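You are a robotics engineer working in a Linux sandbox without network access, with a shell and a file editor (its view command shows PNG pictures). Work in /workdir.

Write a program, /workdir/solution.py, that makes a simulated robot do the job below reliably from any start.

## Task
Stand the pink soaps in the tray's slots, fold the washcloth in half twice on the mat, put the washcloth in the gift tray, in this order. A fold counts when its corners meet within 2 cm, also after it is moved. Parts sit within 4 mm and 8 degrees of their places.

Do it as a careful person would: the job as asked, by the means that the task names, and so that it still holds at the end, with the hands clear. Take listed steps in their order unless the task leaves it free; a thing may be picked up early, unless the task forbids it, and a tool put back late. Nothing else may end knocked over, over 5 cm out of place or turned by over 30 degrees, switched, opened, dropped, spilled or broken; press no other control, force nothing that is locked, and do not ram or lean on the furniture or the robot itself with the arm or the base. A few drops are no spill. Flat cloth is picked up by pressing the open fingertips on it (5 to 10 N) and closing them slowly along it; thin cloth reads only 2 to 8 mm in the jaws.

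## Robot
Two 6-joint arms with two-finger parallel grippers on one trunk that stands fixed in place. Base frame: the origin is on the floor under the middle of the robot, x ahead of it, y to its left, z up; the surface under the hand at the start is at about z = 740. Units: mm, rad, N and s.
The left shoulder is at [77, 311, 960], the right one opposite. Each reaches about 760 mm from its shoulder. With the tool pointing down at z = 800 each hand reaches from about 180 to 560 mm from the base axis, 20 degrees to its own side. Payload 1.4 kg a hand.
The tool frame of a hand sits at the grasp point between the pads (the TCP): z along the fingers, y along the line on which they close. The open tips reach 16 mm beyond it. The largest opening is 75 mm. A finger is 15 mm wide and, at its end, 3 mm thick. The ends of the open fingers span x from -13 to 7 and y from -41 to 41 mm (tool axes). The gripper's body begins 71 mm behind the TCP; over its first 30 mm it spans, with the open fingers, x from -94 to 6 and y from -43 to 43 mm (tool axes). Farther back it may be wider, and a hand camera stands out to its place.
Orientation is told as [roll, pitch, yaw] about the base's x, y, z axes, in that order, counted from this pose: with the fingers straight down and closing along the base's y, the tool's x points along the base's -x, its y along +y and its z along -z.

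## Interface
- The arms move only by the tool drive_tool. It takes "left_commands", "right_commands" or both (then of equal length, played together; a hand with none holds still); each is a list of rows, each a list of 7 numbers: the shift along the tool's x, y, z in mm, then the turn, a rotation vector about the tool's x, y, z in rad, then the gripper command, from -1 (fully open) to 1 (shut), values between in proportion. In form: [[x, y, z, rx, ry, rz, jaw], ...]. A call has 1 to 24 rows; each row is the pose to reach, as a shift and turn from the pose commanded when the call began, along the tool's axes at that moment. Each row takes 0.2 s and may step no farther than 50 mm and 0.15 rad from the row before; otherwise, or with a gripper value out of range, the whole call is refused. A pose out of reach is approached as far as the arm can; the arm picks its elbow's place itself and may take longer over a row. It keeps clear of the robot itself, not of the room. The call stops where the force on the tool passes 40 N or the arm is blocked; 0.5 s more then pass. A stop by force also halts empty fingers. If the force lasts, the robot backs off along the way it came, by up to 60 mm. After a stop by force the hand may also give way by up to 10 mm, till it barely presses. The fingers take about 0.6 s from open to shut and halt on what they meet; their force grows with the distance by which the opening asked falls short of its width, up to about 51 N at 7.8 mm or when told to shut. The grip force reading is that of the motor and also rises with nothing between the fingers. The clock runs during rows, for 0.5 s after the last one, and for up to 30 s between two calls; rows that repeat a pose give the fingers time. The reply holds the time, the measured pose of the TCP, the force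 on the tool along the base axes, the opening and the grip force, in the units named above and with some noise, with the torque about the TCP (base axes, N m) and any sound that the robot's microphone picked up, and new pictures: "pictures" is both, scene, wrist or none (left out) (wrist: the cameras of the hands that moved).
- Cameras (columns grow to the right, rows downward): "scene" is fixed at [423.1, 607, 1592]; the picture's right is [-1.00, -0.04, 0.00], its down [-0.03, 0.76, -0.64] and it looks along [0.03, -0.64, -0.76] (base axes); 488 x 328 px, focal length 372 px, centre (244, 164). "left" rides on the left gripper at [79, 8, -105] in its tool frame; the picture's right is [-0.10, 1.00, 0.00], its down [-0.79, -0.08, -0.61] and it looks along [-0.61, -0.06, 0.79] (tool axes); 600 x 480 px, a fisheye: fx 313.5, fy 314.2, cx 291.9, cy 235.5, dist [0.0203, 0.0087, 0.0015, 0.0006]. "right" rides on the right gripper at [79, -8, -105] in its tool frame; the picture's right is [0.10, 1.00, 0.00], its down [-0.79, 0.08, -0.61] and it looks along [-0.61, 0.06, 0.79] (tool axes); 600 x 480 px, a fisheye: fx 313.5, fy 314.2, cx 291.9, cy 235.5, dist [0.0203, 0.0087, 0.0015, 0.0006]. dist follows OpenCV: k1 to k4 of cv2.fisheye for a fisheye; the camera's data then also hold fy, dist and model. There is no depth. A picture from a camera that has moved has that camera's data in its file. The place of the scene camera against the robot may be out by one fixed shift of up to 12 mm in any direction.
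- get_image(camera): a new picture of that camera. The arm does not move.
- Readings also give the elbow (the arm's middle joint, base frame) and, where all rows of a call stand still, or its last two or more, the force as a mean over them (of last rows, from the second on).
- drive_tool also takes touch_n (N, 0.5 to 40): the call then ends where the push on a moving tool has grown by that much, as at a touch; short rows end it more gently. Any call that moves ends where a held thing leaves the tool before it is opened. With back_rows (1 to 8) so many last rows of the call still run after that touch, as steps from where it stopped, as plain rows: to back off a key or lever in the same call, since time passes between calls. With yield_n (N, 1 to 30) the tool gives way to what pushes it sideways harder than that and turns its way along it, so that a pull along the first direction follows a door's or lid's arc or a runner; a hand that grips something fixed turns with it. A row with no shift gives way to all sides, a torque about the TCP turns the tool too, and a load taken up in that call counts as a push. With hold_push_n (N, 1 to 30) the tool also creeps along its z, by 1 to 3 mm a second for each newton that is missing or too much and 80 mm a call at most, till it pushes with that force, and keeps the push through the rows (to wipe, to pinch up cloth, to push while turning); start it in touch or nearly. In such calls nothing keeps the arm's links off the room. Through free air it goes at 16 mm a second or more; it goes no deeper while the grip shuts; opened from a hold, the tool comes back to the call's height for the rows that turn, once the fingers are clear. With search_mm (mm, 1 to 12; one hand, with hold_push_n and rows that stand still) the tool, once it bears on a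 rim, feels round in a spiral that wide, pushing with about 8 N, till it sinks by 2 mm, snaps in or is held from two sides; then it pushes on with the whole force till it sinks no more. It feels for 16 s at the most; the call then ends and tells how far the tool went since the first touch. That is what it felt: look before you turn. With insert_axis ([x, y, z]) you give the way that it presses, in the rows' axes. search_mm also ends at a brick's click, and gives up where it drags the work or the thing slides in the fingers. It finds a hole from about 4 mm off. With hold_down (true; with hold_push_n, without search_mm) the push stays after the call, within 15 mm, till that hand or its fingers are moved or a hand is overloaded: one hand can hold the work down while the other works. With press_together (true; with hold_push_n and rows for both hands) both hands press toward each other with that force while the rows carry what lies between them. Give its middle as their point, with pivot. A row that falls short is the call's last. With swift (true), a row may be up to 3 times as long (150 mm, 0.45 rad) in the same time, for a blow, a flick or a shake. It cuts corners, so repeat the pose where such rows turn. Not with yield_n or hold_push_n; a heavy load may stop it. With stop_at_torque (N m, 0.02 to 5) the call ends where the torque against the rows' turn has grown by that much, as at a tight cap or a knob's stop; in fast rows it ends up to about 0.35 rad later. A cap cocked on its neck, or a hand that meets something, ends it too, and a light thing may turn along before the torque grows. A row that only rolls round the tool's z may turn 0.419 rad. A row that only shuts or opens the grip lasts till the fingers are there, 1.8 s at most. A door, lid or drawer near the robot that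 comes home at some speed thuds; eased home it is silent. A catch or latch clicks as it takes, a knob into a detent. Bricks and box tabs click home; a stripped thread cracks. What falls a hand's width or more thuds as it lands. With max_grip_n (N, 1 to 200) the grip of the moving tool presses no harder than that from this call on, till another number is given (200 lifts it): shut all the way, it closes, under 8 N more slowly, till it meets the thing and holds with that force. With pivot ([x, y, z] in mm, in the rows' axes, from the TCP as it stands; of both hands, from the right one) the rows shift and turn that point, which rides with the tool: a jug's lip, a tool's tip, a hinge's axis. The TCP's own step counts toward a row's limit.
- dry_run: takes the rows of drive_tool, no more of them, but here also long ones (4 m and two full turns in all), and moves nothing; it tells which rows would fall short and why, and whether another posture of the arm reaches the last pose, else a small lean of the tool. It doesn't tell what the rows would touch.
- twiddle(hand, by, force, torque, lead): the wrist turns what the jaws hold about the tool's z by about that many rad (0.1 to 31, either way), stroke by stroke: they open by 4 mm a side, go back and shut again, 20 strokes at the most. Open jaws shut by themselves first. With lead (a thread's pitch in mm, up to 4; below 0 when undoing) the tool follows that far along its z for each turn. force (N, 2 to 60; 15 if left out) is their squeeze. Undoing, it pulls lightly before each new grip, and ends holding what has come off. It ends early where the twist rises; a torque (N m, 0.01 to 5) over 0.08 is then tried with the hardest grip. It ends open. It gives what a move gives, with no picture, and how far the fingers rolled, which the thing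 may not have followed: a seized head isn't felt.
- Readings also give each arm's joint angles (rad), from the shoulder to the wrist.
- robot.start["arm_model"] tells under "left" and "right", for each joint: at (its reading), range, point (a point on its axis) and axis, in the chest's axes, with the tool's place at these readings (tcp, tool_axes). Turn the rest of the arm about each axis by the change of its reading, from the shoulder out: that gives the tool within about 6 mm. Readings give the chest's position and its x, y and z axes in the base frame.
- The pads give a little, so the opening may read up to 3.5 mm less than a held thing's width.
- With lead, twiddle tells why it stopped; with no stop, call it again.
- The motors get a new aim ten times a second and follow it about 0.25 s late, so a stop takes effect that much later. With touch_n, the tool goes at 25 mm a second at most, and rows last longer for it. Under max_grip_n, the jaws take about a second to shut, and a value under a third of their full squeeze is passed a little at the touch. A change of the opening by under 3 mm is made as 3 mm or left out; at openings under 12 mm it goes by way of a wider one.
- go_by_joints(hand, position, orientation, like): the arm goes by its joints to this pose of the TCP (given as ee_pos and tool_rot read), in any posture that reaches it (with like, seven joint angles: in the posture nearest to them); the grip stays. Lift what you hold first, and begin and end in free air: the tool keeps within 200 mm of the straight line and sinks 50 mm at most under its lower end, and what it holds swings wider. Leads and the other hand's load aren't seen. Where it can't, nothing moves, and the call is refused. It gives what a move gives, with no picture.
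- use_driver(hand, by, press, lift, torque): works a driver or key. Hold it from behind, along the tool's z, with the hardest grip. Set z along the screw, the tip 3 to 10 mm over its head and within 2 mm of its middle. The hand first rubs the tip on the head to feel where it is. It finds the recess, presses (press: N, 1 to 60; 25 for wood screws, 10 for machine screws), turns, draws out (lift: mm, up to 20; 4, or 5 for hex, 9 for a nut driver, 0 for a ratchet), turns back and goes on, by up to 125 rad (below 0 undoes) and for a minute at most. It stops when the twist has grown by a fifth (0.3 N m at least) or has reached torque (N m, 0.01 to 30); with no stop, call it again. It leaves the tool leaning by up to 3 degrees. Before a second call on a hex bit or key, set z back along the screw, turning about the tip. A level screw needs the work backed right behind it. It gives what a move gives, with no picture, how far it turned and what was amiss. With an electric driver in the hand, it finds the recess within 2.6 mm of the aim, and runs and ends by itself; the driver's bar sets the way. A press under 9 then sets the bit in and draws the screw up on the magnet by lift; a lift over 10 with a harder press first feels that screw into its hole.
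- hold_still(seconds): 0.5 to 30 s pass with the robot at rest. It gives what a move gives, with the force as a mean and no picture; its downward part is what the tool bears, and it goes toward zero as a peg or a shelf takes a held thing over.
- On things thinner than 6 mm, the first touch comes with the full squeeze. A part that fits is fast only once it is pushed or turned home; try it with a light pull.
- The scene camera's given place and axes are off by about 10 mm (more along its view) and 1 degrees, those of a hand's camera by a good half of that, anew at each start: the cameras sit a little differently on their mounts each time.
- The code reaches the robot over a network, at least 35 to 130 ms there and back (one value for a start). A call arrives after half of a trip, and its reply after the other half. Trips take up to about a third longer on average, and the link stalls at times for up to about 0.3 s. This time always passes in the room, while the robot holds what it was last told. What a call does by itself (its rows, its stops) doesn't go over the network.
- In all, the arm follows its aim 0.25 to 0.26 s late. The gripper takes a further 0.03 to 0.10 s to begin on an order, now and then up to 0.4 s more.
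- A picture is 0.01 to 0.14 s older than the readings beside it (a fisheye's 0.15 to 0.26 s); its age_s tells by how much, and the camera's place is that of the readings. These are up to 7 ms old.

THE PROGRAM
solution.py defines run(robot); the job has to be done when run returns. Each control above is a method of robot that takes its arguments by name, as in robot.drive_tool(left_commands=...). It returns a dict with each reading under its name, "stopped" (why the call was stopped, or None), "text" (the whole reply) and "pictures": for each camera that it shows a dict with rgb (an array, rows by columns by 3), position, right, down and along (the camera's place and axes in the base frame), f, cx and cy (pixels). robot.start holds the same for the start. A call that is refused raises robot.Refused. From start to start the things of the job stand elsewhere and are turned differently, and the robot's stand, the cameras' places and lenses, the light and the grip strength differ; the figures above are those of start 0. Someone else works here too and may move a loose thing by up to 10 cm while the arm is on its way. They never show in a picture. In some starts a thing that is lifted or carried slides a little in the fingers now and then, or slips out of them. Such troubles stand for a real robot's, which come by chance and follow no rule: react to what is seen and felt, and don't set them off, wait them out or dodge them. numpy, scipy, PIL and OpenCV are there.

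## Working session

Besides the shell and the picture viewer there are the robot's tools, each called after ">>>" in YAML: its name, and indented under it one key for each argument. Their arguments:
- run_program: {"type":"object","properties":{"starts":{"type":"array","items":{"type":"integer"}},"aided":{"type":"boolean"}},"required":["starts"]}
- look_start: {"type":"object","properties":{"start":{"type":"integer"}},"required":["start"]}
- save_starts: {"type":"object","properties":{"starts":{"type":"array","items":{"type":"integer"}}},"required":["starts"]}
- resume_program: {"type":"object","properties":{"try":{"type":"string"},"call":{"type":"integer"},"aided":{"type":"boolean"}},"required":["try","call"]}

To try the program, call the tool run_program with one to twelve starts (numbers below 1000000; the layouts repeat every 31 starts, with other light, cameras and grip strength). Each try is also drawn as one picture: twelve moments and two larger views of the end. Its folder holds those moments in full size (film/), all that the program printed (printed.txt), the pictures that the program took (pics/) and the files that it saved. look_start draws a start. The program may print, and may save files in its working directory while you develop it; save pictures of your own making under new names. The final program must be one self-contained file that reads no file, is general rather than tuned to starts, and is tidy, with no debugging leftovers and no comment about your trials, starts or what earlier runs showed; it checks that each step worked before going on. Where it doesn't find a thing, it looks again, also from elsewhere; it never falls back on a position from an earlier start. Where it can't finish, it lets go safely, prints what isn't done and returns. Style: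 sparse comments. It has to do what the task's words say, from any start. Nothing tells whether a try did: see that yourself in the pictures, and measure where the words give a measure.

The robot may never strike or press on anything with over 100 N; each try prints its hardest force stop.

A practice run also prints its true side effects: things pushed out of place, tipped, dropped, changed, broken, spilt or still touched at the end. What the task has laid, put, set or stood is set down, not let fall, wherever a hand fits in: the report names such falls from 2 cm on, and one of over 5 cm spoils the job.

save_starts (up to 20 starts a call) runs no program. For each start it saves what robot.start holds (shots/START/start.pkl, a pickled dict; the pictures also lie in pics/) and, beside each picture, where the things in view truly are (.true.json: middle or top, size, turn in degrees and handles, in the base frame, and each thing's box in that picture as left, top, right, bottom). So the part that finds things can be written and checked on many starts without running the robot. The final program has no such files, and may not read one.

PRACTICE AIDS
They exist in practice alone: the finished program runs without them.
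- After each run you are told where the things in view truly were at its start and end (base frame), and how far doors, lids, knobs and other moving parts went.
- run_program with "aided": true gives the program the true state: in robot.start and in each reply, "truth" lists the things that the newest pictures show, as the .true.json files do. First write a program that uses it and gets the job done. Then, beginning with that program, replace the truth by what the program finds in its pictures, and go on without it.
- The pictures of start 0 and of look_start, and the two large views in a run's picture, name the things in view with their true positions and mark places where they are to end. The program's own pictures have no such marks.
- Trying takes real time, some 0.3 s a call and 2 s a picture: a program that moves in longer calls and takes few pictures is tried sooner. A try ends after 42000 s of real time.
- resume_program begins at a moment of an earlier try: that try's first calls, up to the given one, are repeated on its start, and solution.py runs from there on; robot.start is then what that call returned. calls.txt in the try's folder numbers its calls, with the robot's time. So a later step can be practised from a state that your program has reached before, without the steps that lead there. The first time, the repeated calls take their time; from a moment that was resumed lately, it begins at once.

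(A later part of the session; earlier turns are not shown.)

```bash
cd /workdir && cat src/g_cloth.py
```

```text
# ---------------------------------------------------------------- the cloth

class Washcloth:
    """Spreads the washcloth, folds it twice and lays it in the tray."""

    def __init__(self, rig, soaps):
        self.rig, self.soaps = rig, soaps
        self.random = np.random.default_rng(0)
        self.folds, self.frame, self.floor, self.bottom_corner = 0, None, MAT_Z, None
        self.released, self.surprises, self.restarts = [], 0, 0

    def run(self):
        for _ in range(40):
            try:
                if self.advance():
                    return
                self.surprises = 0
            except Surprise as surprise:
                note('SURPRISE', surprise)  #dev
                self.surprises += 1
                self.rig.draw_back()
        raise Trouble("the washcloth could not be folded neatly")

    def advance(self):
        """Look at the cloth and do the next thing that it needs; True if it needs nothing more."""
        _T['frame'] = self.frame  #dev
        self.soaps.check_tray()
        near = None if self.frame is None else self.frame[:2]
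        outline = self.look(near, (190, 150, 105)[self.folds], self.floor + 3 + self.folds * LAYER / 2)
        if self.folds:
            half = (HALF, QUARTER)[self.folds - 1]
            frame, off = outline.folded_frame(self.frame, half, range(self.folds))
            sound = np.abs(off).max() < 25 and norm(frame[:2] - near) < 45 and self.surprises < 3
            if sound and self.folds == 1 and (aligned := self.align(moved(frame, across=(off[1] - off[3]) / 2))):
                self.fold_again(*aligned)
            elif not sound or self.folds == 1 or self.tidy(frame) > self.allowed_spread():
                self.unfold(frame, half, outline)
            elif self.floor == MAT_Z:
                self.stow(frame, outline)
            elif self.lies_in_tray(outline):
                return True
            else:
                self.unfold(frame, half, outline)
        else:
            flat = None if self.frame is None or self.surprises > 2 else outline.flat_frame(self.frame)
            if flat is None or not self.fold(flat, outline):
                self.spread(outline)
        return False

    def allowed_spread(self):
        return min(18 + 0.5 * self.restarts, 19.5)

    def lies_in_tray(self, outline):
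        local = to_local(self.soaps.tray, np.insert(outline.contour, 2, self.floor, axis=1))
        return box_distance(local[:, 0] - BED_X, local[:, 1], BED_HALF).max() < 8

    def spread(self, outline):
        """Lay the cloth out by two corners; where no two promise well, draw it out by one."""
        corners = [(place, inward, doubt + 0.8 * sum(norm(held - place[:2]) < 70 for held in self.released)) for place, inward, doubt in outline.corners()
                   if to_local(self.rig.mat, place)[0] > BENCH_FRONT + 4]
        pairs = sorted(((a[2] + b[2], [a, b]) for a, b in itertools.combinations(corners, 2) if 110 < norm(a[0] - b[0]) < 295), key=lambda pair: pair[0])
        plans, (frames, costs) = [], self.flat_places()
        for doubt, pair in pairs[:5]:
            if doubt < 5 and not any(cost < doubt for cost, _ in plans):
                plan = self.plan_spreading(pair, outline, frames, costs - costs[0])
                plans += [(doubt + 0.3 * plan[0], plan)] if plan else []
        if plans:
            plan = min(plans, key=lambda plan: plan[0])[1]
        else:
            plan = next(filter(None, (self.plan_dragging(CORNER_GRIP, corner, outline, frames[0, :2], 200) for corner in sorted(corners, key=lambda corner: corner[2]))), None)
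        if plan is None:
            raise Surprise("the washcloth has no corner that a hand can take")
        note('SPREAD' if plans else 'DRAG', [r[0, :2] for r in plan[2].values()])  #dev
        self.handle(CORNER_GRIP, plan[2], outline)
        self.frame, self.released = plan[1][:4], self.released[-4:] + [rows[-1, :2] for rows in plan[2].values()]

    def unfold(self, frame, half, outline):
        """Take the top layer of the folded cloth by its corner and draw it out on the mat."""
        if _T.get('no redo'): raise Trouble('would unfold')  #dev
        corner = spots(frame, [18, 10] - half, self.floor + (2 * self.folds - 1) * LAYER - 4), frame[2] + frame[3] * np.pi / 2, 0
        plan = self.plan_dragging(TOP_GRIP, corner, outline, self.flat_places()[0][0, :2], 260)
        self.folds, self.floor, self.released, self.restarts = 0, MAT_Z, [], self.restarts + 1
        if plan is None:
            raise Surprise("the folded washcloth is out of reach")
        note('UNFOLD')  #dev
        self.handle(TOP_GRIP, plan[2], outline)
        self.frame = plan[1][:4]

    def fold(self, flat, outline):
        """Fold the flat cloth along its middle; False if the hands can't get at it."""
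        _T['frame'] = flat; note('FLAT', cloth_truth(self.rig))  #dev
        plan = self.plan_first_fold(flat)
        if plan:
            _T['frame'] = plan[1][4:8]; note('FOLD 1', plan[1][8], cloth_truth(self.rig))  #dev
            self.handle(EDGE_GRIP, plan[2], outline)
            self.folds, self.frame = 1, moved(plan[1][:4], hand=plan[1][8])
        return bool(plan)

    def close_view(self, frame, corner, z, slant=0.0):
        """A view of a corner of the cloth from above, or slanting from the side that faces the frame's -x."""
        place, reach = spots(frame, corner, z), 48 if slant else 75
        around = spots(frame, corner + np.sign(corner) * [[18, 18], [15, -reach], [-reach, 15], [-45, -reach], [-reach, -45]], z)
        view = self.rig.look_from(self.rig.nearer_arm(place), place, unit(at_height(-slant * direction(frame[2]), 1)), around)
        keep_views('corner', [view], frame, corner, z, true_corners(self.rig))  #dev
        return view

    def corners_at(self, quarter):
        """Where in its frame the corners of the twice folded cloth are: the top one, the bottom one and those that stand out the most."""
        z, corner = self.floor + 3 * LAYER, -QUARTER
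        view = self.close_view(quarter, corner, z)
        top, (side, end) = corner_layers(view, quarter, corner, z)[0], (edge_end(view, quarter, corner, z - LAYER, k) for k in (0, 1))
        bottom = in_frame(quarter, self.bottom_corner) if self.floor == MAT_Z else (side + end) / 2 + [0, END_LEDGE / 2]
        note('  seen', *[np.round(c, 1) for c in (top, bottom, side, end)], true_near(self.rig, quarter, corner))  #dev
        return np.array([top, bottom, side, end])

    def layers(self, half):
        """Where in the frame of the once folded cloth the corners of its top layer are, and those of the bottom one."""
        z, tops, bottoms = MAT_Z + 1.5 * LAYER, [], []
        for corner in HALF * [[-1, 1], [-1, -1]]:
            view = self.close_view(half, corner, z)
            top, bottom = corner_layers(view, half, corner, z)
            side_ledge, end_ledge = (bottom - top) * np.sign(corner)
            if side_ledge < 2.5 and end_ledge > 5:
                bottom[0] = edge_end(view, half, corner, z - LAYER, 1)[0]
            elif side_ledge < 2.5:
                bottom[0] = edge_end(self.close_view(half, corner, MAT_Z + 2, 1.0), half, corner, MAT_Z + 2, 0)[0]
            note('  seen', top.round(1), bottom.round(1), 'ledges %.1f %.1f' % (side_ledge, end_ledge), true_near(self.rig, half, corner))  #dev
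            tops.append(top)
            bottoms.append(bottom)
        tops, bottoms = np.array(tops), np.array(bottoms)
        bottoms[:, 1] = tops[:, 1] + (bottoms - tops)[:, 1].sum()
        self.bottom_corner = spots(half, [bottoms[1, 0], bottoms[:, 1].mean() - CLOTH_HALF], MAT_Z)[:2]
        return tops, bottoms

    def align(self, half):
        """Stroke the top layer into the place that it needs for the second fold.

        Gives the cloth's frame and how much farther than usual its end has to be carried; None if it stays askew.
        """
        _T['frame'] = half; note('HALF', half, cloth_truth(self.rig))  #dev
        for strokes_left in range(4, -1, -1):
            top, bottom = self.layers(half)
            misses = bottom + [SIDE_LEDGE, -END_LEDGE] - top
            lengthwise, sidewise = misses[0, 1], misses[:, 0]
            if abs(lengthwise) < 3.5 and np.abs(sidewise).max() < 8 or np.abs(misses).max() > 32 or not strokes_left:
                break
            end = int(lengthwise < 0) if abs(lengthwise) > 3.5 else np.abs(sidewise).argmax()
            shift = np.array([min(sidewise[end], 0) if abs(lengthwise) > 3.5 else sidewise[end], lengthwise])
            places = np.linspace([-20, 92 - 184 * end], [-20, 0], 24)
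            on_mat = np.abs(to_local(self.rig.mat, spots(half, places, MAT_Z))[:, :2]).max(1) < MAT_HALF - 35
            self.stroke(half, places[on_mat.argmax()], 1.15 * shift + 3 * unit(shift), MAT_Z + 2 * LAYER)
        if abs(lengthwise) > 7 or np.abs(sidewise).max() > 12:
            return None
        edge = (top + bottom)[:, 0] / 2
        frame = moved(half, edge.mean() + HALF[0], bottom[0, 1] - HALF[1], (edge[1] - edge[0]) / (2 * CLOTH_HALF))
        return frame, lengthwise

    def fold_again(self, half, farther):
        plan = best_plan(self.rig, self.rig.arms, self.finishing_costs(half[None]).ravel(), lambda arm: [second_fold(arm, half, farther)], self.things())
        if plan is None:
            raise Surprise("the folded washcloth is out of reach")
        _T['frame'] = half; note('FOLD 2', half, farther, cloth_truth(self.rig))  #dev
        self.handle(END_GRIP, plan[2], None)
        self.folds, self.frame = 2, moved(half, across=-CLOTH_HALF / 2)

    def tidy(self, quarter):
        """Stroke the top layer of the twice folded cloth toward the corners under it; how far apart the corners are then."""
        _T['frame'] = quarter; note('QUARTER' if self.floor == MAT_Z else 'IN TRAY', quarter, cloth_truth(self.rig))  #dev
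        for strokes_left in range(3, -1, -1):
            corners = self.corners_at(quarter)
            spread = norm(corners - corners[:, None]).max()
            shift = np.array([corners[1:3, 0].mean(), corners[1, 1]]) - corners[0]
            note('  spread %.1f' % spread)  #dev
            if spread < (14 if self.floor == MAT_Z else 16) or not 4 < norm(shift) < 35 or not strokes_left:
                return spread
            self.stroke(quarter, 10 * unit(shift) - 20, shift + 2 * unit(shift), self.floor + 3.5 * LAYER)

    def stow(self, quarter, outline):
        self.soaps.inspect_tray()
        arm, (beds, askew) = self.rig.right, self.beds(quarter[3])
        costs = into_tray(arm, quarter, beds, self.bed_z()).cost() + askew
        plan = best_plan(self.rig, beds, costs, lambda bed: [into_tray(arm, quarter, bed, self.bed_z())], self.things())
        if plan is None:
            raise Surprise("the folded washcloth can't be brought to the tray")
        _T['frame'] = quarter; note('STOW', cloth_truth(self.rig))  #dev
        self.handle(STACK_GRIP, plan[2], outline)
        self.frame, self.floor = plan[1], self.bed_z()

    def things(self):
        tray = self.soaps.tray
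        walls = [((x, 0), (3, TRAY_HALF[1])) for x in (-127, 59)] + [((0, y), (TRAY_HALF[0], 3)) for y in (-101, 101)] + [((93, 0), (37, TRAY_HALF[1]))]
        boxes = [Box(compose(tray, (np.array([*middle, TRAY_HEIGHT / 2]), np.eye(3))), [*half, TRAY_HEIGHT / 2]) for middle, half in walls]
        return boxes + self.soaps.heaps[1:] + [Box(slot_pose(tray, i), SOAP_HALF) for i in self.soaps.filled]

    def look(self, near, radius, z):
        """The cloth's outline; it is sought within a radius of a place, then wherever it seems to be."""
        rig = self.rig
        for attempt in range(4):
            if near is None or attempt == 2:
                rig.park(*rig.arms)
                near = Outline([rig.scene_view()], rig.mat[0], z).centre
            views = rig.look(rig.nearer_arm(near), at_height(near, z), 170 + radius, 3, radius)
            outline = Outline(views, near, z)
            keep_views('cloth', views, near, z, truth('washcloth'), rig.mat, self.soaps.tray)  #dev
            note('look', outline.centre, int(outline.area), outline.whole, np.array([c[2] for c in outline.corners()][:5]), cloth_truth(rig))  #dev
            snap_outline(outline, views)  #dev
            if outline.whole:
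                break
            near, radius = outline.centre, min(radius + 40, 220)
        return outline

    def places(self, half, elbow_room, reach, step=20):
        """Frames on and about the mat in which a rectangle has room; how cramped it is in each, and how far off the mat."""
        rig, span = self.rig, np.arange(-reach, reach + 1, step)
        x, y, turn = np.array(list(itertools.product(span, span, np.arange(24) * np.pi / 12))).T
        frames = np.c_[to_world(rig.mat, np.c_[x, y, 0 * x])[:, :2], turn + heading(rig.mat[1][:, 0]), np.ones(len(x))]
        x, y, _ = np.moveaxis(to_local(rig.mat, placed(frames, rim(half, 300, 0)[0])[..., :3]), -1, 0)
        off_mat = np.maximum(np.maximum(np.abs(x), np.abs(y)) - MAT_HALF, 0).max(-1)
        points = placed(frames, np.vstack([rim(half + elbow_room, 30, 0)[0], np.zeros(4)]), MAT_Z + 8)[..., :3]
        gaps = [thing.gap(points).min(-1) for thing in [tray_box(self.soaps.tray)] + self.soaps.heaps[1:]]
        room = np.min(gaps + [x.min(-1) - BENCH_FRONT + 5, y.min(-1) - BENCH_RIGHT], axis=0)
        return frames[room > 5], np.maximum(25 - room[room > 5], 0) / 12, off_mat[room > 5]

    def flat_places(self):
        """The best frames to lay the cloth out in for the first fold, and their costs."""
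        frames, cramped, off_mat = self.places(FLAT, np.array([15, 20]), 160)
        frames, costs = cheapest(1200, frames, cramped + off_mat / 50)
        frames, costs = np.vstack([frames, moved(frames, hand=-1)]), np.tile(costs, 2)
        return cheapest(300, frames, costs + joint_cost([first_fold(arm, frames, frames) for arm in self.rig.arms]))

    def plan_spreading(self, corners, outline, frames, costs):
        """Lay the cloth out by two corners in one of some frames."""
        def tasks(flat, order):
            pair = corners[::order]
            hand = np.sign(wrap(heading(outline.centre - pair[1][0][:2]) - heading(pair[0][0] - pair[1][0])))
            return [spreading(arm, corner, flat, hand) for arm, corner in zip(self.rig.arms, pair)]

        options, totals = [], []
        for order in (1, -1):
            edge = heading(order * (corners[0][0] - corners[1][0]))
            swing = np.abs(wrap(edge - frames[:, 2] - frames[:, 3] * np.pi / 2))
            options.append(np.c_[frames, np.full(len(frames), order)])
            totals.append(costs + joint_cost(tasks(frames, order)) + np.where(swing < 2, 0.2 * swing, np.inf))
        return best_plan(self.rig, np.vstack(options), np.concatenate(totals), lambda o: tasks(o[:4], int(o[4])), self.things())

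    def plan_dragging(self, grip, corner, outline, goal, lift):
        """Draw the cloth by one corner till it lies about a goal."""
        frames, cramped, _ = self.places(np.array([150, 90]), 15, 160)
        away = np.abs(wrap(frames[:, 2] - heading(corner[0][:2] - outline.centre)))
        frames, costs = cheapest(300, frames, cramped + norm(frames[:, :2] - goal) / 40 + 0.6 * away + self.random.uniform(0, 0.5, len(frames)))
        options = np.vstack([np.c_[frames, np.full(len(frames), i)] for i in (0, 1)])
        costs = np.concatenate([costs + dragging(arm, grip, corner, frames, lift).cost() for arm in self.rig.arms])
        return best_plan(self.rig, options, costs, lambda o: [dragging(self.rig.arms[int(o[4])], grip, corner, o[:4], lift)], self.things())

    def beds(self, hand):
        """The frames in which the folded cloth fits into the tray."""
        tray = self.soaps.tray
        centre = to_world(tray, [BED_X, 0, 0])[:2]
        askew = np.tile([0, -0.12, 0.12], 4)
        turns = heading(tray[1][:, 0]) + np.repeat(np.arange(4), 3) * np.pi / 2 + askew
        return np.array([[*centre, turn, hand] for turn in turns]), 4 * np.abs(askew)

    def bed_z(self):
        return self.soaps.tray[0][2] + TRAY_FLOOR

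    def finishing_costs(self, halves):
        """What it costs to make the second fold in these frames with each arm, and to put the cloth in the tray."""
        rig, costs = self.rig, np.zeros(len(halves))
        for hand in (-1, 1):
            some = halves[:, 3] == hand
            if some.any():
                beds, askew = self.beds(hand)
                quarters = moved(halves[some], across=-CLOTH_HALF / 2)
                task = into_tray(rig.right, quarters[:, None], beds, self.bed_z())
                costs[some] = (task.cost() + askew + 6 * STACK_GRIP.snag(rig.mat, task.start)).min(-1)
        tasks = [second_fold(arm, halves) for arm in rig.arms]
        return np.array([costs + task.cost() + 7 * END_GRIP.snag(rig.mat, task.start) for task in tasks])

    def plan_first_fold(self, middle):
        """The options are the frame to lay the cloth in, the one to take it in and the end to carry afterwards."""
        def tasks(half, flat):
            return [first_fold(arm, flat, half) for arm in self.rig.arms]

        frames, cramped, off_mat = self.places(HALF, np.array([10, 30]), 120, 13)
        frames, costs = cheapest(1500, frames, cramped + (off_mat / 25) ** 1.5 + norm(frames[:, :2] - middle[:2]) / 300)
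        finish = {hand: self.finishing_costs(moved(frames, hand=hand)).min(0) for hand in (1, -1)}
        options, totals = [], []
        for turn, hand in itertools.product((0, np.pi), (1, -1)):
            flat, halves = moved(middle, turn=turn, hand=hand * middle[3]), moved(frames, hand=hand)
            swing = np.abs(wrap(halves[:, 2] - flat[2]))
            cost = costs + joint_cost(tasks(halves, flat)) + np.where(swing < 1, 0.5 * swing, np.inf)
            for end in (1, -1):
                options.append(np.c_[halves, np.tile([*flat, end], (len(halves), 1))])
                totals.append(cost + finish[hand * end])
        return best_plan(self.rig, np.vstack(options), np.concatenate(totals), lambda o: tasks(o[:4], o[4:8]), self.things())

    def press(self, grip, routes, outline):
        """Press the open fingers on the cloth at the start of their routes; how far off the hands were aimed for that."""
        rig, arms = self.rig, list(routes)
        offsets = {arm: np.zeros(3) for arm in arms}

        def poses(height):
            return {arm: shifted(fingers_at(grip.opened(routes[arm][0], grip.opening)), offsets[arm] + height * UP) for arm in arms}

        rig.park(*[arm for arm in rig.arms if arm not in routes])
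        rig.swing({arm: arm.joints(pose) for arm, pose in poses(70).items()}, {arm: grip.opening for arm in arms})
        if outline and not all(outline.agrees_with(rig.view(arm)) for arm in arms):
            raise Surprise("the washcloth is no longer where it was")
        for attempt in range(3):
            rig.settle(poses(10 + LAYER * grip.layers), min(grip.tolerance, 3))
            rig.follow({arm: [pose] for arm, pose in poses(2).items()}, 12)
            rig.stay(arms, 2, pushes={arm: -grip.force * UP for arm in arms}, max_grip_n=200)
            slides = {arm: grip.slide(arm, routes[arm][0]) for arm in arms}
            note('pressed', *[np.r_[slides[arm][:2], arm.tip[2] - MAT_Z, arm.force[2]].round(1) for arm in arms])  #dev
            if attempt == 2 or max(map(norm, slides.values())) < grip.tolerance:
                break
            rig.follow({arm: [pose] for arm, pose in poses(8 + LAYER * grip.layers).items()}, 12, pushes={arm: np.zeros(3) for arm in arms})
            offsets = {arm: offsets[arm] - (0.9, 0.6)[attempt] * slides[arm] for arm in arms}
        return offsets

    def shut(self, grip, routes, offsets):
        """Shut the pressed fingers. In a sweep the hands lean into it and go ahead of the jaws, so that the inner fingers stay put."""
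        rig, arms = self.rig, list(routes)
        width = grip.opening
        for _ in range(4):
            widths = np.r_[width, np.arange(width, 12, -7.0), 0, 0]
            paths = {arm: [arm.joints(shifted(fingers_at(grip.opened(routes[arm][0], w)), offsets[arm]), arm.way[0]) for w in np.r_[width, widths[2:], 0]] for arm in arms}
            pushes = {arm: [-grip.force * at_height(grip.bracing * direction(grip.outward(routes[arm][0])), 1)] * len(widths) for arm in arms}
            if rig.play(paths, {arm: widths for arm in arms}, pushes):
                break
            note('  widths', *[arm.width for arm in arms])  #dev
            width = min(arm.width for arm in arms)
        note('shut', *[(arm.width, grip.slide(arm, routes[arm][0])[:2]) for arm in arms], cloth_truth(rig))  #dev
        jammed = [arm for arm in arms if arm.width > 8 + 4 * grip.layers]
        if jammed:
            rig.follow({arm: [shifted(arm.target, 6 * UP)] * 3 for arm in jammed}, 3, pushes={arm: np.zeros(3) for arm in jammed})
            note('JAMMED', *[arm.width for arm in arms])  #dev
        if min(arm.width for arm in arms) < 1.8:
            self.let_go(grip, {arm: rows[:1] for arm, rows in routes.items()})
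            raise Surprise("the fingers missed the washcloth")

    def stroke(self, frame, place, shift, z):
        """Draw the top layer along with the fingertips, by a shift through a place in a frame."""
        rig = self.rig
        closings = heading(shift) + np.arange(4) * np.pi / 4
        stops = np.array([placed(frame, [[*(place + share * shift), 0, closing] for share in (-0.5, 0.5)], z - 4) for closing in closings])
        tasks = [Task(arm, STROKE, own[:1], own[1:]) for arm in rig.arms for own in stops]
        costs = [task.cost() + norm(task.start[:2] - arm_base(task.arm.side)[:2]) / 500 for task in tasks]
        plan = best_plan(rig, tasks, costs, lambda task: [task], self.things())
        if plan is None:
            raise Surprise("the folded washcloth is out of reach")
        arm, routes = plan[1].arm, plan[2]
        self.press(STROKE, routes, None)
        along = unit(routes[arm][1, :3] - routes[arm][0, :3])
        goal = arm.tip + norm(shift) * along
        for gain in (1.0, 0.8, 0.6, 0.6):
            if (goal - arm.tip) @ along > 1.5:
                rig.follow({arm: [shifted(arm.target, gain * at_height(goal - arm.tip, 0))]}, 6)
        note('stroked', place.round(), shift.round(), 'short', in_frame(frame, goal[:2]) - in_frame(frame, arm.tip[:2]), 'z', arm.tip[2] - MAT_Z, arm.force, cloth_truth(rig))  #dev
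        rig.follow({arm: [shifted(arm.pose, 70 * UP)]}, 15, pushes={arm: np.zeros(3)})

    def lead(self, routes, step=20.0):
        """Follow the routes to their ends, whether or not the cloth keeps up."""
        rig = self.rig
        rig.stay(list(routes), 1, pushes={arm: np.zeros(3) for arm in routes})
        ahead = {arm: in_between(rows, 3)[1:] for arm, rows in routes.items()}
        for _ in range(4):
            if rig.follow({arm: zip(*fingers_at(rows)) for arm, rows in ahead.items()}, step):
                break
            reached = np.argmin(sum(norm(rows[:, :3] - arm.tip) for arm, rows in ahead.items()))
            ahead = {arm: rows[min(reached + 1, len(rows) - 1):] for arm, rows in ahead.items()}
        note('led', *[(arm.width, arm.tip - routes[arm][-1, :3]) for arm in routes], cloth_truth(rig))  #dev

    def let_go(self, grip, routes):
        """Open the fingers at the ends of their routes; an inner finger that stands on the cloth doesn't drag it."""
        rig, arms = self.rig, list(routes)
        if grip is STACK_GRIP:
            widths = np.linspace(14, grip.release, 6)
            paths = {arm: [arm.joints(fingers_at(grip.opened(rows[-1], width)), arm.way[0]) for width in np.r_[widths, grip.release]] for arm, rows in routes.items()}
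            rig.play(paths, {arm: np.r_[0, widths] for arm in arms})
        rig.stay(arms, 3, {arm: [grip.release] * 3 for arm in arms}, {arm: np.zeros(3) for arm in arms})
        rig.follow({arm: [shifted(arm.target, 70 * UP)] for arm in arms})

    def handle(self, grip, routes, outline):
        self.shut(grip, routes, self.press(grip, routes, outline))
        self.lead(routes)
        self.let_go(grip, routes)
```

```bash
cd /workdir && cat src/e_cloth_sight.py; cat dev/off.py dev/t26.py dev/sum.py
```

```text
# ---------------------------------------------------------------- seeing the cloth
# A frame of the cloth is [x, y, heading, hand]; hand is 1, or -1 where its y axis is mirrored.
# A stop of the fingers is [x, y, z, the heading along which they close].

CLOTH_HALF = 137.75
FLAT, HALF, QUARTER = CLOTH_HALF * np.array([[1, 1], [0.5, 1], [0.5, 0.5]])
LAYER = 6.0
HEM = 1.0


def direction(angle):
    return np.stack([np.cos(angle), np.sin(angle)], -1)


def placed(frames, stops, z=MAT_Z):
    """Stops that are given in the cloth's frame, in the base frame; for one frame or many."""
    x, y, turn, hand = np.moveaxis(np.asarray(frames, float), -1, 0)[..., None]
    a, b, height, closing = np.asarray(stops, float).T
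    c, s = np.cos(turn), np.sin(turn)
    return np.stack(np.broadcast_arrays(x + c * a - s * hand * b, y + s * a + c * hand * b, z + height, turn + hand * closing), -1)


def spots(frame, xy, z):
    """Points that are given in the cloth's frame, in the base frame."""
    xy = np.asarray(xy, float)
    return placed(frame, np.pad(xy.reshape(-1, 2), ((0, 0), (0, 2))), z)[:, :3].reshape(*xy.shape[:-1], 3)


def moved(frames, along=0.0, across=0.0, turn=0.0, hand=1):
    """Frames shifted along their own axes, turned and mirrored."""
    stop = placed(frames, [[along, across, 0, turn]])[..., 0, :]
    return np.stack([stop[..., 0], stop[..., 1], stop[..., 3], np.asarray(frames)[..., 3] * hand], -1)


def in_frame(frame, points):
    out = direction(frame[2])
    return (points - frame[:2]) @ np.array([out, frame[3] * out[::-1] * [-1, 1]]).T


def rim(half, step=8.0, inset=10.0):
    """Stops round a rectangle, heading out of it; and for each the side that it is on."""
    stops = []
    for side in range(4):
        out, reach, span = direction(side * np.pi / 2), half[side % 2], half[1 - side % 2] - inset
        stops += [[*(reach * out + t * out[::-1] * [-1, 1]), 0, side * np.pi / 2] for t in np.linspace(-span, span, int(2 * span / step) + 1)]
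    return np.array(stops), np.round(np.array(stops)[:, 3] / (np.pi / 2)).astype(int)


def edges_across(view, points):
    """For strips of points that run out of the cloth: the index at which its top layer ends, and at which all of it does."""
    seen = ndimage.minimum_filter1d(view.look_up(view.open, points).min(-1) > 0.9, 13)
    cloth = view.look_up(view.yellow(), points).mean(-1) > 0.5
    slope = ndimage.gaussian_filter1d(view.look_up(np.log(view.grey + 2), points).mean(-1), 2.0, order=1)
    sharp = np.abs(slope - ndimage.median_filter(slope, (1, 41))) * seen
    peaks = (sharp > max(0.007, 7 * np.median(sharp))) & (sharp == ndimage.maximum_filter1d(sharp, 9))
    found = np.full((len(points), 2), np.nan)
    for ends, rims, inside, visible in zip(found, peaks, cloth, seen):
        outer = np.argmax(~inside & visible) - 4
        if outer > 20 and visible[outer - 20:outer].all():
            ends[:] = min([*np.nonzero(rims)[0], outer]), outer
    return found


def line_start(along, across):
    """Where the straight line begins that most of these points lie on."""
    known = np.isfinite(across)
    if known.mean() < 0.5:
        raise Surprise("a corner of the washcloth can't be made out")
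    slopes = np.linspace(-0.25, 0.25, 51)[:, None]
    starts = across[known] - slopes * along[known]
    middles = np.median(starts, axis=1, keepdims=True)
    return middles[np.argmin(np.minimum(np.abs(starts - middles), 1.5).mean(1) + 2 * np.abs(slopes[:, 0])), 0]


def corner_layers(view, frame, corner, z):
    """From a view straight down on a corner of the cloth: where in the frame its top layer ends, and where all layers do."""
    out, across = np.sign(corner), np.arange(-48, 30, 0.25)
    top, outer = np.array(corner, float), np.array(corner, float)
    for first in (30, 9):
        along = first + np.arange(0, 40, 4.0)
        for k in (0, 1):
            inward = along[:, None, None] + np.arange(-4, 4.1, 0.5)
            strips = np.broadcast_arrays(corner[k] + out[k] * across[:, None], top[1 - k] - out[1 - k] * inward)[::1 - 2 * k]
            ends = across[0] + 0.25 * edges_across(view, spots(frame, np.stack(strips, -1), z))
            top[k], outer[k] = (corner[k] + out[k] * (line_start(along, end) - HEM) for end in ends.T)
    return top, outer


def edge_end(view, frame, corner, z, k):
    """Follow the outline along the edge that faces the frame's axis k toward a corner: where does it first turn off?"""
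    out, steps = np.sign(corner), np.arange(-45, 35, 0.25)
    strips = np.broadcast_arrays(steps, steps[:, None])[::1 - 2 * k]
    points = spots(frame, corner + out * np.stack(strips, -1), z)
    labels = ndimage.label(cv2.morphologyEx(np.uint8(view.look_up(view.yellow(), points) > 0.5), cv2.MORPH_OPEN, disc(3)))[0]
    cloth = (labels == labels[0, 0]) & (labels > 0)
    if not cloth.any() or cloth[-1].any() or cloth[:, -1].any():
        raise Surprise("a corner of the washcloth can't be made out")
    reach = np.where(cloth, steps, -99).max(1)
    score = ndimage.uniform_filter1d(reach, 5) + 0.7 * steps
    last = score[:np.argmax(np.maximum.accumulate(score) - score > 0.8) + 1].argmax()
    return corner + out * (np.array([reach[max(last - 8, 0)], steps[last] + 1])[::1 - 2 * k] - HEM)


class Outline:
    """The cloth as seen from above in some views, at the height of its edges."""

    def __init__(self, views, near, z):
        self.grid, self.z = Grid(near, np.array([320, 320]), 1.25), z
        points = self.grid.points(z)
        seen = np.array([view.look_up(view.open, points) for view in views]) > 0.99
        share = np.where(seen, [view.look_up(view.yellow(), points) for view in views], 1).min(0) * seen.any(0)
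        labels, count = ndimage.label(cv2.morphologyEx((share > 0.5).astype(np.uint8), cv2.MORPH_OPEN, disc(2)))
        if count == 0:
            raise Surprise("the washcloth was not found")
        self.mask = ndimage.binary_fill_holes(labels == np.bincount(labels.ravel())[1:].argmax() + 1)
        self.depth = ndimage.distance_transform_edt(self.mask) * self.grid.step
        self.area = self.mask.sum() * self.grid.step ** 2
        self.centre = self.grid.xy[self.mask].mean(0)
        contour = max(cv2.findContours(self.mask.astype(np.uint8), cv2.RETR_EXTERNAL, cv2.CHAIN_APPROX_NONE)[0], key=len)[:, 0, ::-1]
        self.whole = ndimage.minimum_filter(seen.any(0), 7, mode="constant")[tuple(contour.T)].mean() > 0.99
        contour = ndimage.gaussian_filter1d(self.grid.place(contour), 1.5, axis=0, mode="wrap")
        length = np.r_[0, np.cumsum(norm(np.diff(contour, axis=0)))]
        self.contour = np.array([np.interp(np.arange(0, length[-1]), length, axis) for axis in contour.T]).T

    def beyond(self, stops, reach=30.0):
        """How far beyond each stop, along its heading, the cloth ends."""
        steps = np.arange(0.25 - reach, reach, 0.5)[:, None]
        return 0.5 * self.grid.read(self.mask, stops[:, None, :2] + steps * direction(stops[:, 3])[:, None]).sum(1) - reach

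    def fit(self, frame, stops):
        """The frame in which the stops lie on the outline, and how far that is from each."""
        slopes = np.c_[direction(stops[:, 3]), stops[:, 0] * np.sin(stops[:, 3]) - stops[:, 1] * np.cos(stops[:, 3])]
        for scale in (20, 10, 5, 3, 2, 2):
            miss = self.beyond(placed(frame, stops))
            weights = 1 / np.sqrt(1 + (miss / scale) ** 2)
            frame = moved(frame, *np.linalg.lstsq(slopes * weights[:, None], miss * weights, rcond=1e-4)[0])
        return frame, self.beyond(placed(frame, stops))

    def extremes(self):
        """The four points of the outline that span the most."""
        hull = cv2.convexHull(self.contour[::3].astype(np.float32))[:, 0]
        spans = hull - hull[:, None]
        areas = spans[:, :, None, 0] * spans[:, None, :, 1] - spans[:, :, None, 1] * spans[:, None, :, 0]
        i, j = np.unravel_index(np.ptp(areas, axis=2).argmax(), areas.shape[:2])
        return hull[[i, j, areas[i, j].argmax(), areas[i, j].argmin()]]

    def flat_frame(self, guess):
        """The frame of a cloth that lies about as guessed; None unless it is smooth all round."""
        frame, miss = self.fit(np.r_[self.centre, guess[2:]], rim(FLAT, 4, 14)[0])
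        miss = ndimage.median_filter(miss, 7, mode="wrap")
        note('  flat?', frame, np.percentile(miss, [0, 4, 50, 96, 100]))  #dev
        return frame if miss.min() > -7 and miss.max() < 9 else None

    def folded_frame(self, guess, half, creases):
        """The frame of a folded cloth that lies about as guessed, laid along its creases; and how far each side is off."""
        stops, side = rim(half, 5, 22)
        frame = np.r_[self.centre, guess[2:]]
        for _ in range(2):
            frame = self.fit(frame, stops[np.isin(side, creases)])[0]
            miss = self.beyond(placed(frame, stops))
            off = np.array([np.median(miss[side == k]) for k in range(4)])
        note('  folded?', frame, off, [np.percentile(miss[side == k], [5, 95]).round().tolist() for k in range(4)])  #dev
        return frame, off

    def corners(self):
        """What may be corners of the cloth: place, heading into the cloth and doubt, the likeliest first."""
        def chord(first, last):
            return np.roll(self.contour, -last, axis=0) - np.roll(self.contour, -first, axis=0)

        def between(a, b):
            return np.abs(wrap(heading(a) - heading(b)))

        ahead, behind = unit(chord(6, 26)), unit(chord(-6, -26))
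        inward = unit(ahead + behind)
        obtuse, blunt = between(ahead, behind) - np.pi / 2, np.abs(between(chord(0, 9), chord(0, -9)) - between(ahead, behind))
        askew = np.minimum(np.abs(between(chord(6, 100), chord(-6, -100)) - np.pi / 2), 0.5)
        doubt = 0.3 * obtuse + 2.5 * np.maximum(obtuse, 0) + blunt + 2.5 * askew
        doubt += 1.5 * np.minimum(norm(self.contour[:, None] - self.extremes()).min(1) / 30, 1)
        doubt[self.grid.read(self.depth, self.contour + 25 * inward) < 8] = np.inf
        best = np.nonzero((doubt == ndimage.minimum_filter1d(doubt, 61, mode="wrap")) & (doubt < 4.5))[0]
        return [(at_height(self.contour[i], MAT_Z), heading(inward[i]), doubt[i]) for i in best[np.argsort(doubt[best])]]

    def agrees_with(self, view):
        """Whether a later view shows the cloth in the same place."""
        points = self.grid.points(self.z)
        there = (self.depth > 8) & view.sees(points)
        return there.sum() < 300 or view.look_up(np.maximum(view.yellow(), 1 - view.lit), points)[there].mean() > 0.93


exec(open('/workdir/dev/lib.py').read())
class Rb:
    def __init__(s,S): s.start=pickle.load(open(f'/workdir/shots/{S}/start.pkl','rb'))
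    def get_image(s,camera): return {'stopped':None,'text':'','pictures':s.start['pictures']}
def setup(S):
    rig=Rig(Rb(S)); T=things(S)
    mat=[t for t in T if t['name']=='mat'][0]; tray=[t for t in T if t['name']=='gift tray' and 'centre' in t][0]
    c=np.array(mat['top'],float); yaw=heading(c)+wrap(np.radians(mat['yaw'])-heading(c),np.pi/2)
    rig.mat=(at_height(c,MAT_Z),rot_z(yaw))
    soaps=Soaps(rig); soaps.tray=(at_height(tray['centre'],TABLE_Z),rot_z(np.radians(tray['yaw']))); soaps.filled=[0,1,2,3]
    bar=[t for t in T if 'banded' in t['name']]
    soaps.heaps=[None]+[Box((np.array(b['centre'],float),rot_z(np.radians(b['yaw']))),np.array(b['size'])/2) for b in bar[:1]]
    for a in rig.arms: a.q=a.goal=rig.rests[a]
    cloth=[t for t in T if t['name']=='washcloth'][0]
    return rig,Washcloth(rig,soaps),cloth,T
exec(open('/workdir/dev/off.py').read())
V='-v' in sys.argv
if not V: note=lambda *a:None
for S in map(int,[a for a in sys.argv[1:] if a!='-v']):
    rig,w,cloth,T=setup(S); t=time.time()
    C=np.array(cloth['own_corners'])[:,:2]; mid=np.array(cloth.get('centre',cloth.get('top')))[:2]
    corners=[(at_height(C[i],MAT_Z),heading(mid-C[i]),0) for i in (3,2)]; O=type('O',(),{'centre':mid})
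    def loc(f): return np.r_[to_local(rig.mat,at_height(f,0))[:2],np.degrees(wrap(f[2]-heading(rig.mat[1][:,0]))),f[3]].round().astype(int).tolist()
    fr,co=w.flat_places(); out=[S,'best',loc(fr[0]),round(co[0],1)]
    p=w.plan_spreading(corners,O,fr,co)
    if not p:
        p=w.plan_dragging(CORNER_GRIP,corners[0],O,fr[0,:2],200); out+=['DRAG',p and loc(p[1])]; flat=fr[0]
    else: flat=p[1][:4]; out+=['spread',loc(flat),round(p[0],1)]
    O.centre=flat[:2]
    ps=[w.plan_spreading([(spots(flat,FLAT*c,MAT_Z),heading(flat[:2]-spots(flat,FLAT*c,MAT_Z)[:2]),0) for c in cs],O,fr,co) for cs in ([(-1,1),(-1,-1)],[(1,1),(1,-1)])]
    out+=['again',[p and (loc(p[1]),round(float(p[0]),1)) for p in ps]]
    if ps[0]: flat=ps[0][1][:4]
    p=w.plan_first_fold(flat); out+=['f1',p and (loc(p[1]),int(p[1][8]),round(float(p[0]),1))]
    if p:
        half=moved(p[1][:4],hand=p[1][8]); p=best_plan(rig,rig.arms,w.finishing_costs(half[None]).ravel(),lambda arm:[second_fold(arm,half)],w.things())
        out+=['f2',p and (p[1].name[0],round(float(p[0]),1)),'off',int(np.abs(to_local(rig.mat,placed(half,rim(HALF,300,0)[0])[:,:3])[:,:2]).max()-170)]
    print(*out,'%.0fs'%(time.time()-t),flush=True)
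# one line per try
import glob,re,sys
for pat in sys.argv[1:]:
  for f in sorted(glob.glob('/workdir/runs/%s*/log.txt'%pat)):
    L=open(f).read().split('\n'); ev=[]
    for l in L:
        m=re.match(r'\[(\d+) (\d+)s\] (.*)',l)
        if not m: continue
        t=m.group(3); sp=re.search(r'span (\d+)',t); sp=sp.group(1) if sp else ''
        if t.startswith('SOAPS DONE'): ev.append('soaps@%s/%ss'%m.group(1,2))
        elif t.startswith('SPREAD'): ev.append('S')
        elif t.startswith('DRAG'): ev.append('D')
        elif t.startswith('FOLD 1'): ev.append('F1@'+m.group(1))
        elif t.startswith('FOLD 2'): ev.append('F2')
        elif t.startswith('stroked'): ev.append('~')
        elif t.startswith('QUARTER'): ev.append('Q'+sp)
        elif t.startswith('  spread'): ev.append('(%s)'%t.split()[1])
        elif t.startswith('STOW'): ev.append('stow%s@%s'%(sp,m.group(1)))
        elif t.startswith('IN TRAY'): ev.append('T'+sp)
        elif t.startswith('UNFOLD'): ev.append('UNFOLD@'+m.group(1))
        elif t.startswith('SURPRISE'): ev.append('<%s>'%' '.join(t.split()[1:])[:38])
        elif t.startswith('  !'): ev.append('!')
        elif t.startswith(('JAMMED','SITS HIGH','DRAW TRAY')): ev.append(t[:9].strip())
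        elif t.startswith('CLOTH DONE'): ev.append('DONE %s z%s'%(sp,sorted(int(z) for z in re.findall(r',(-?\d+)\)',t))))
        elif t.startswith('TROUBLE'): ev.append(t[:60])
    out=[]
    for e in ev:
        if out and out[-1][0]==e: out[-1][1]+=1
        else: out.append([e,1])
    print(f.split('/')[-2].replace('_start','_'),' '.join(e+('x%d'%n if n>1 else '') for e,n in out))
```

```bash
cd /workdir && ls runs | tail -12; grep -n "body" runs/062_start26/log.txt | head -12 | cut -c1-420; grep -c "body" runs/0[56]*/log.txt | grep -v ":0"
```

```text
059_start15
059_start17
059_start18
059_start19
060_start7
061_start3
062_start15
062_start20
062_start24
062_start26
062_start28
062_start30
155:[191 319s]   ! ["left hand out of reach, approached as far as the arm can: row 13 (row 13: the arm would meet the robot's body; short by 11.0 mm and 0.017 rad)"]
runs/051_start1/log.txt:8
runs/058_start14/log.txt:2
runs/062_start15/log.txt:4
runs/062_start26/log.txt:1
```

```bash
cd /workdir && sed -n 135,200p runs/062_start26/log.txt | cut -c1-260; grep -h "  !" runs/0[56]*/log.txt | sed 's/.*! //' | sed 's/[0-9.]\+/N/g' | cut -c1-170 | sort | uniq -c | sort -rn | head -20
```

```text
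[178 305s]   ! ['left hand out of reach, approached as far as the arm can: row 1 (row 1: the arm would meet the other arm; short by 9.0 mm and 0.017 rad)']
[179 306s]   ! ['left hand out of reach, approached as far as the arm can: row 4 (row 4: the arm is stretched; short by 36.0 mm and 0.035 rad)']
[180 307s]   ! ['left hand out of reach, approached as far as the arm can: row 2 (row 2: the arm is stretched; short by 23.0 mm and 0.035 rad)']
[181 307s]   pattern [-0.4   0.43 -0.82 -0.77  0.    0.  ] 0.94 3027
[181 307s] tray seen [-2.04 -3.97 -2.46 -0.63  0.11 -0.58] 118 145
[182 309s]   ! ['left hand out of reach, approached as far as the arm can: row 1 (row 1: the arm would meet the other arm; short by 8.0 mm and 0.0 rad)']
[182 309s]    settle [38.75  6.51 36.11 -1.49  1.23 -0.73]
[183 309s]   ! ['left hand out of reach, approached as far as the arm can: row 1 (row 1: the arm would meet the other arm; short by 45.0 mm and 0.07 rad)']
[183 309s]    settle [37.03  9.8  27.31 -0.43  1.81 -0.72]
[184 310s]   ! ['left hand out of reach, approached as far as the arm can: row 1 (row 1: the arm would meet the other arm; short by 23.0 mm and 0.017 rad)']
[184 310s]    settle [38.24  7.51 35.27 -1.11  1.44 -0.72]
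[185 311s]   ! ['left hand out of reach, approached as far as the arm can: row 1 (row 1: the arm would meet the other arm; short by 26.0 mm and 0.017 rad)']
[185 311s]    settle [38.16  7.5  35.27 -1.1   1.44 -0.73]
[186 312s] entering [37.53  7.31 55.79] [ 1.1 -1.5 -0.3]
[187 313s]   ! ['left hand out of reach, approached as far as the arm can: row 1 (row 1: the arm would meet the other arm; short by 8.0 mm and 0.0 rad)']
[188 314s]   ! ['left hand out of reach, approached as far as the arm can: row 1 (row 1: the arm is stretched; short by 11.0 mm and 0.017 rad)']
[189 314s]   pattern [ 0.31  0.44  1.21 -0.17  0.    0.  ] 0.93 3027
[189 314s] tray seen [ 7.63 -0.16 -1.97 -0.25 -0.14 -2.11] 27 157
[189 314s] SURPRISE the tray is no longer where it was
[190 316s]   ! ['left hand out of reach, approached as far as the arm can: row 1 (row 1: the arm would meet the other arm; short by 18.0 mm and 0.017 rad)']
[191 319s]   ! ["left hand out of reach, approached as far as the arm can: row 13 (row 13: the arm would meet the robot's body; short by 11.0 mm and 0.017 rad)"]
[199 331s]   slot cover 0 0.00
[199 331s]   slot cover 1 1.00
[199 331s]   slot cover 2 0.88
[199 331s]   slot cover 3 0.91
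[199 331s] tray [ 494.01 -249.18  741.45 -122.94] 493 561 [1, 2, 3]
[208 348s]   soap [ 505.66 -367.89  769.13] 56.83 True 332 830 0.87
[208 348s]   soap [ 461.4  -341.42  768.11] 57.60 True 186 720 0.88
[208 348s]   soap [ 419.43 -313.88  768.54] 58.80 True 167 642 0.81
[208 348s] heaps [31325, 5450]
[208 348s] PLACE [ 379.98 -287.4   773.4  -122.94] True
[209 357s]   ! ['left hand out of reach, approached as far as the arm can: row 18 (row 18: the arm would meet the other arm; short by 32.0 mm and 0.052 rad)']
[210 357s]   pattern [-0.4   0.91 -1.33  4.6  -0.   -0.  ] 0.93 3027
[210 357s] tray seen [-0.3  -0.08  1.33 -0.14  0.04 -0.11] 125 183
[211 358s]   ! ['left hand out of reach, approached as far as the arm can: row 1 (row 1: the arm would meet the other arm; short by 48.0 mm and 0.07 rad)']
[211 358s]    settle [33.6  40.93 25.11  0.78 -1.21  2.68]
[212 359s]   ! ['left hand out of reach, approached as far as the arm can: row 1 (row 1: the arm would meet the other arm; short by 25.0 mm and 0.035 rad)']
[212 359s]    settle [33.6  40.93 25.11  0.78 -1.21  2.68]
[213 360s]   ! ['left hand out of reach, approached as far as the arm can: row 1 (row 1: the arm would meet the other arm; short by 28.0 mm and 0.035 rad)']
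[213 360s]    settle [33.59 40.86 25.12  0.76 -1.22  2.68]
[214 361s]   ! ['left hand out of reach, approached as far as the arm can: row 1 (row 1: the arm would meet the other arm; short by 28.0 mm and 0.035 rad)']
[214 361s]    settle [33.6  40.84 25.02  0.77 -1.21  2.68]
[215 362s] entering [35.84 36.86 42.39] [-2.3  7.1  0. ]
[216 363s]   ! ['left hand out of reach, approached as far as the arm can: row 1 (row 1: the arm would meet the other arm; short by 7.0 mm and 0.0 rad)']
[218 367s]   pattern [ 0.78  0.    0.37 -0.04  0.    0.  ] 0.97 3027
[218 367s] tray seen [ 0.57 -0.36  1.69  0.   -0.01 -0.01] 124 163
[219 368s]   ! ['left hand out of reach, approached as far as the arm can: row 1 (row 1: the arm would meet the other arm; short by 10.0 mm and 0.017 rad)']
[219 368s]    settle [44.69 33.73 24.64 -0.47 -2.76  2.32]
[220 369s]   ! ['left hand out of reach, approached as far as the arm can: row 1 (row 1: the arm would meet the other arm; short by 25.0 mm and 0.035 rad)']
[220 369s]    settle [44.19 32.44 26.09 -0.61 -2.81  2.24]
[221 370s]   ! ['left hand out of reach, approached as far as the arm can: row 1 (row 1: the arm would meet the other arm; short by 26.0 mm and 0.035 rad)']
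[221 370s]    settle [44.3  32.5  26.09 -0.59 -2.81  2.24]
[222 370s]   ! ['left hand out of reach, approached as far as the arm can: row 1 (row 1: the arm would meet the other arm; short by 29.0 mm and 0.035 rad)']
[222 370s]    settle [44.3  32.51 25.99 -0.59 -2.8   2.24]
[223 372s] entering [45.42 31.12 44.26] [-2.1  3.1  0.7]
[224 372s]   ! ['left hand out of reach, approached as far as the arm can: row 1 (row 1: the arm would meet the other arm; short by 7.0 mm and 0.0 rad)']
[226 376s]   pattern [-0.88 -1.56 -2.01  0.22 -0.   -0.  ] 0.96 3027
[226 376s] tray seen [-5.56 -5.11  1.94  0.16  0.19  0.97] 44 160
[227 378s]   ! ['left hand out of reach, approached as far as the arm can: row 1 (row 1: the arm would meet the other arm; short by 14.0 mm and 0.017 rad)']
[227 378s]    settle [52.27 26.4  26.48 -1.43 -3.07  1.47]
[228 378s]   ! ['left hand out of reach, approached as far as the arm can: row 1 (row 1: the arm would meet the other arm; short by 23.0 mm and 0.017 rad)']
[228 378s]    settle [52.11 26.31 26.72 -1.44 -3.08  1.46]
[229 379s]   ! ['left hand out of reach, approached as far as the arm can: row 1 (row 1: the arm would meet the other arm; short by 28.0 mm and 0.035 rad)']
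[229 379s]    settle [52.09 26.24 26.63 -1.45 -3.08  1.46]
[230 380s]   ! ['left hand out of reach, approached as far as the arm can: row 1 (row 1: the arm would meet the other arm; short by 29.0 mm and 0.035 rad)']
[230 380s]    settle [52.01 26.23 26.62 -1.44 -3.08  1.45]
     87 ['left hand out of reach, approached as far as the arm can: row N (row N: the arm would meet the other arm; short by N mm and N rad)']
     18 ['stopped in row N (right hand): the held thing left the tool; the commanded pose is now the measured one']
     16 ['stopped in row N (left hand): the held thing left the tool; the commanded pose is now the measured one']
     10 ["right hand out of reach, approached as far as the arm can: row N (row N: the arm would meet the robot's body; short by N mm and N rad)"]
      8 ['left hand out of reach, approached as far as the arm can: row N (row N: the arm is stretched; short by N mm and N rad)']
      5 ["left hand out of reach, approached as far as the arm can: row N (row N: the arm would meet the robot's body; short by N mm and N rad)"]
      4 ['left hand out of reach, approached as far as the arm can: row N (row N: joint N at its end (N is at the shoulder); short by N mm and N rad)']
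      3 ['stops so far: N, the hardest at N N', 'stopped in row N (left hand): the force on the tool passed its limit at N N (the readings are from after the stop); the commanded
      3 ['right hand out of reach, approached as far as the arm can: row N (row N: joint N at its end (N is at the shoulder); short by N mm and N rad)']
      2 ['stops so far: N, the hardest at N N', 'stopped in row N (left hand): the arm was blocked; the commanded pose is now the measured one']
      1 ['stops so far: N, the hardest at N N', 'stopped in row N (right hand): the force on the tool passed its limit at N N (the readings are from after the stop); the commande
      1 ["left hand out of reach, approached as far as the arm can: row N (row N: the arm can't take that pose from this posture; short by N mm and N rad)"]
```

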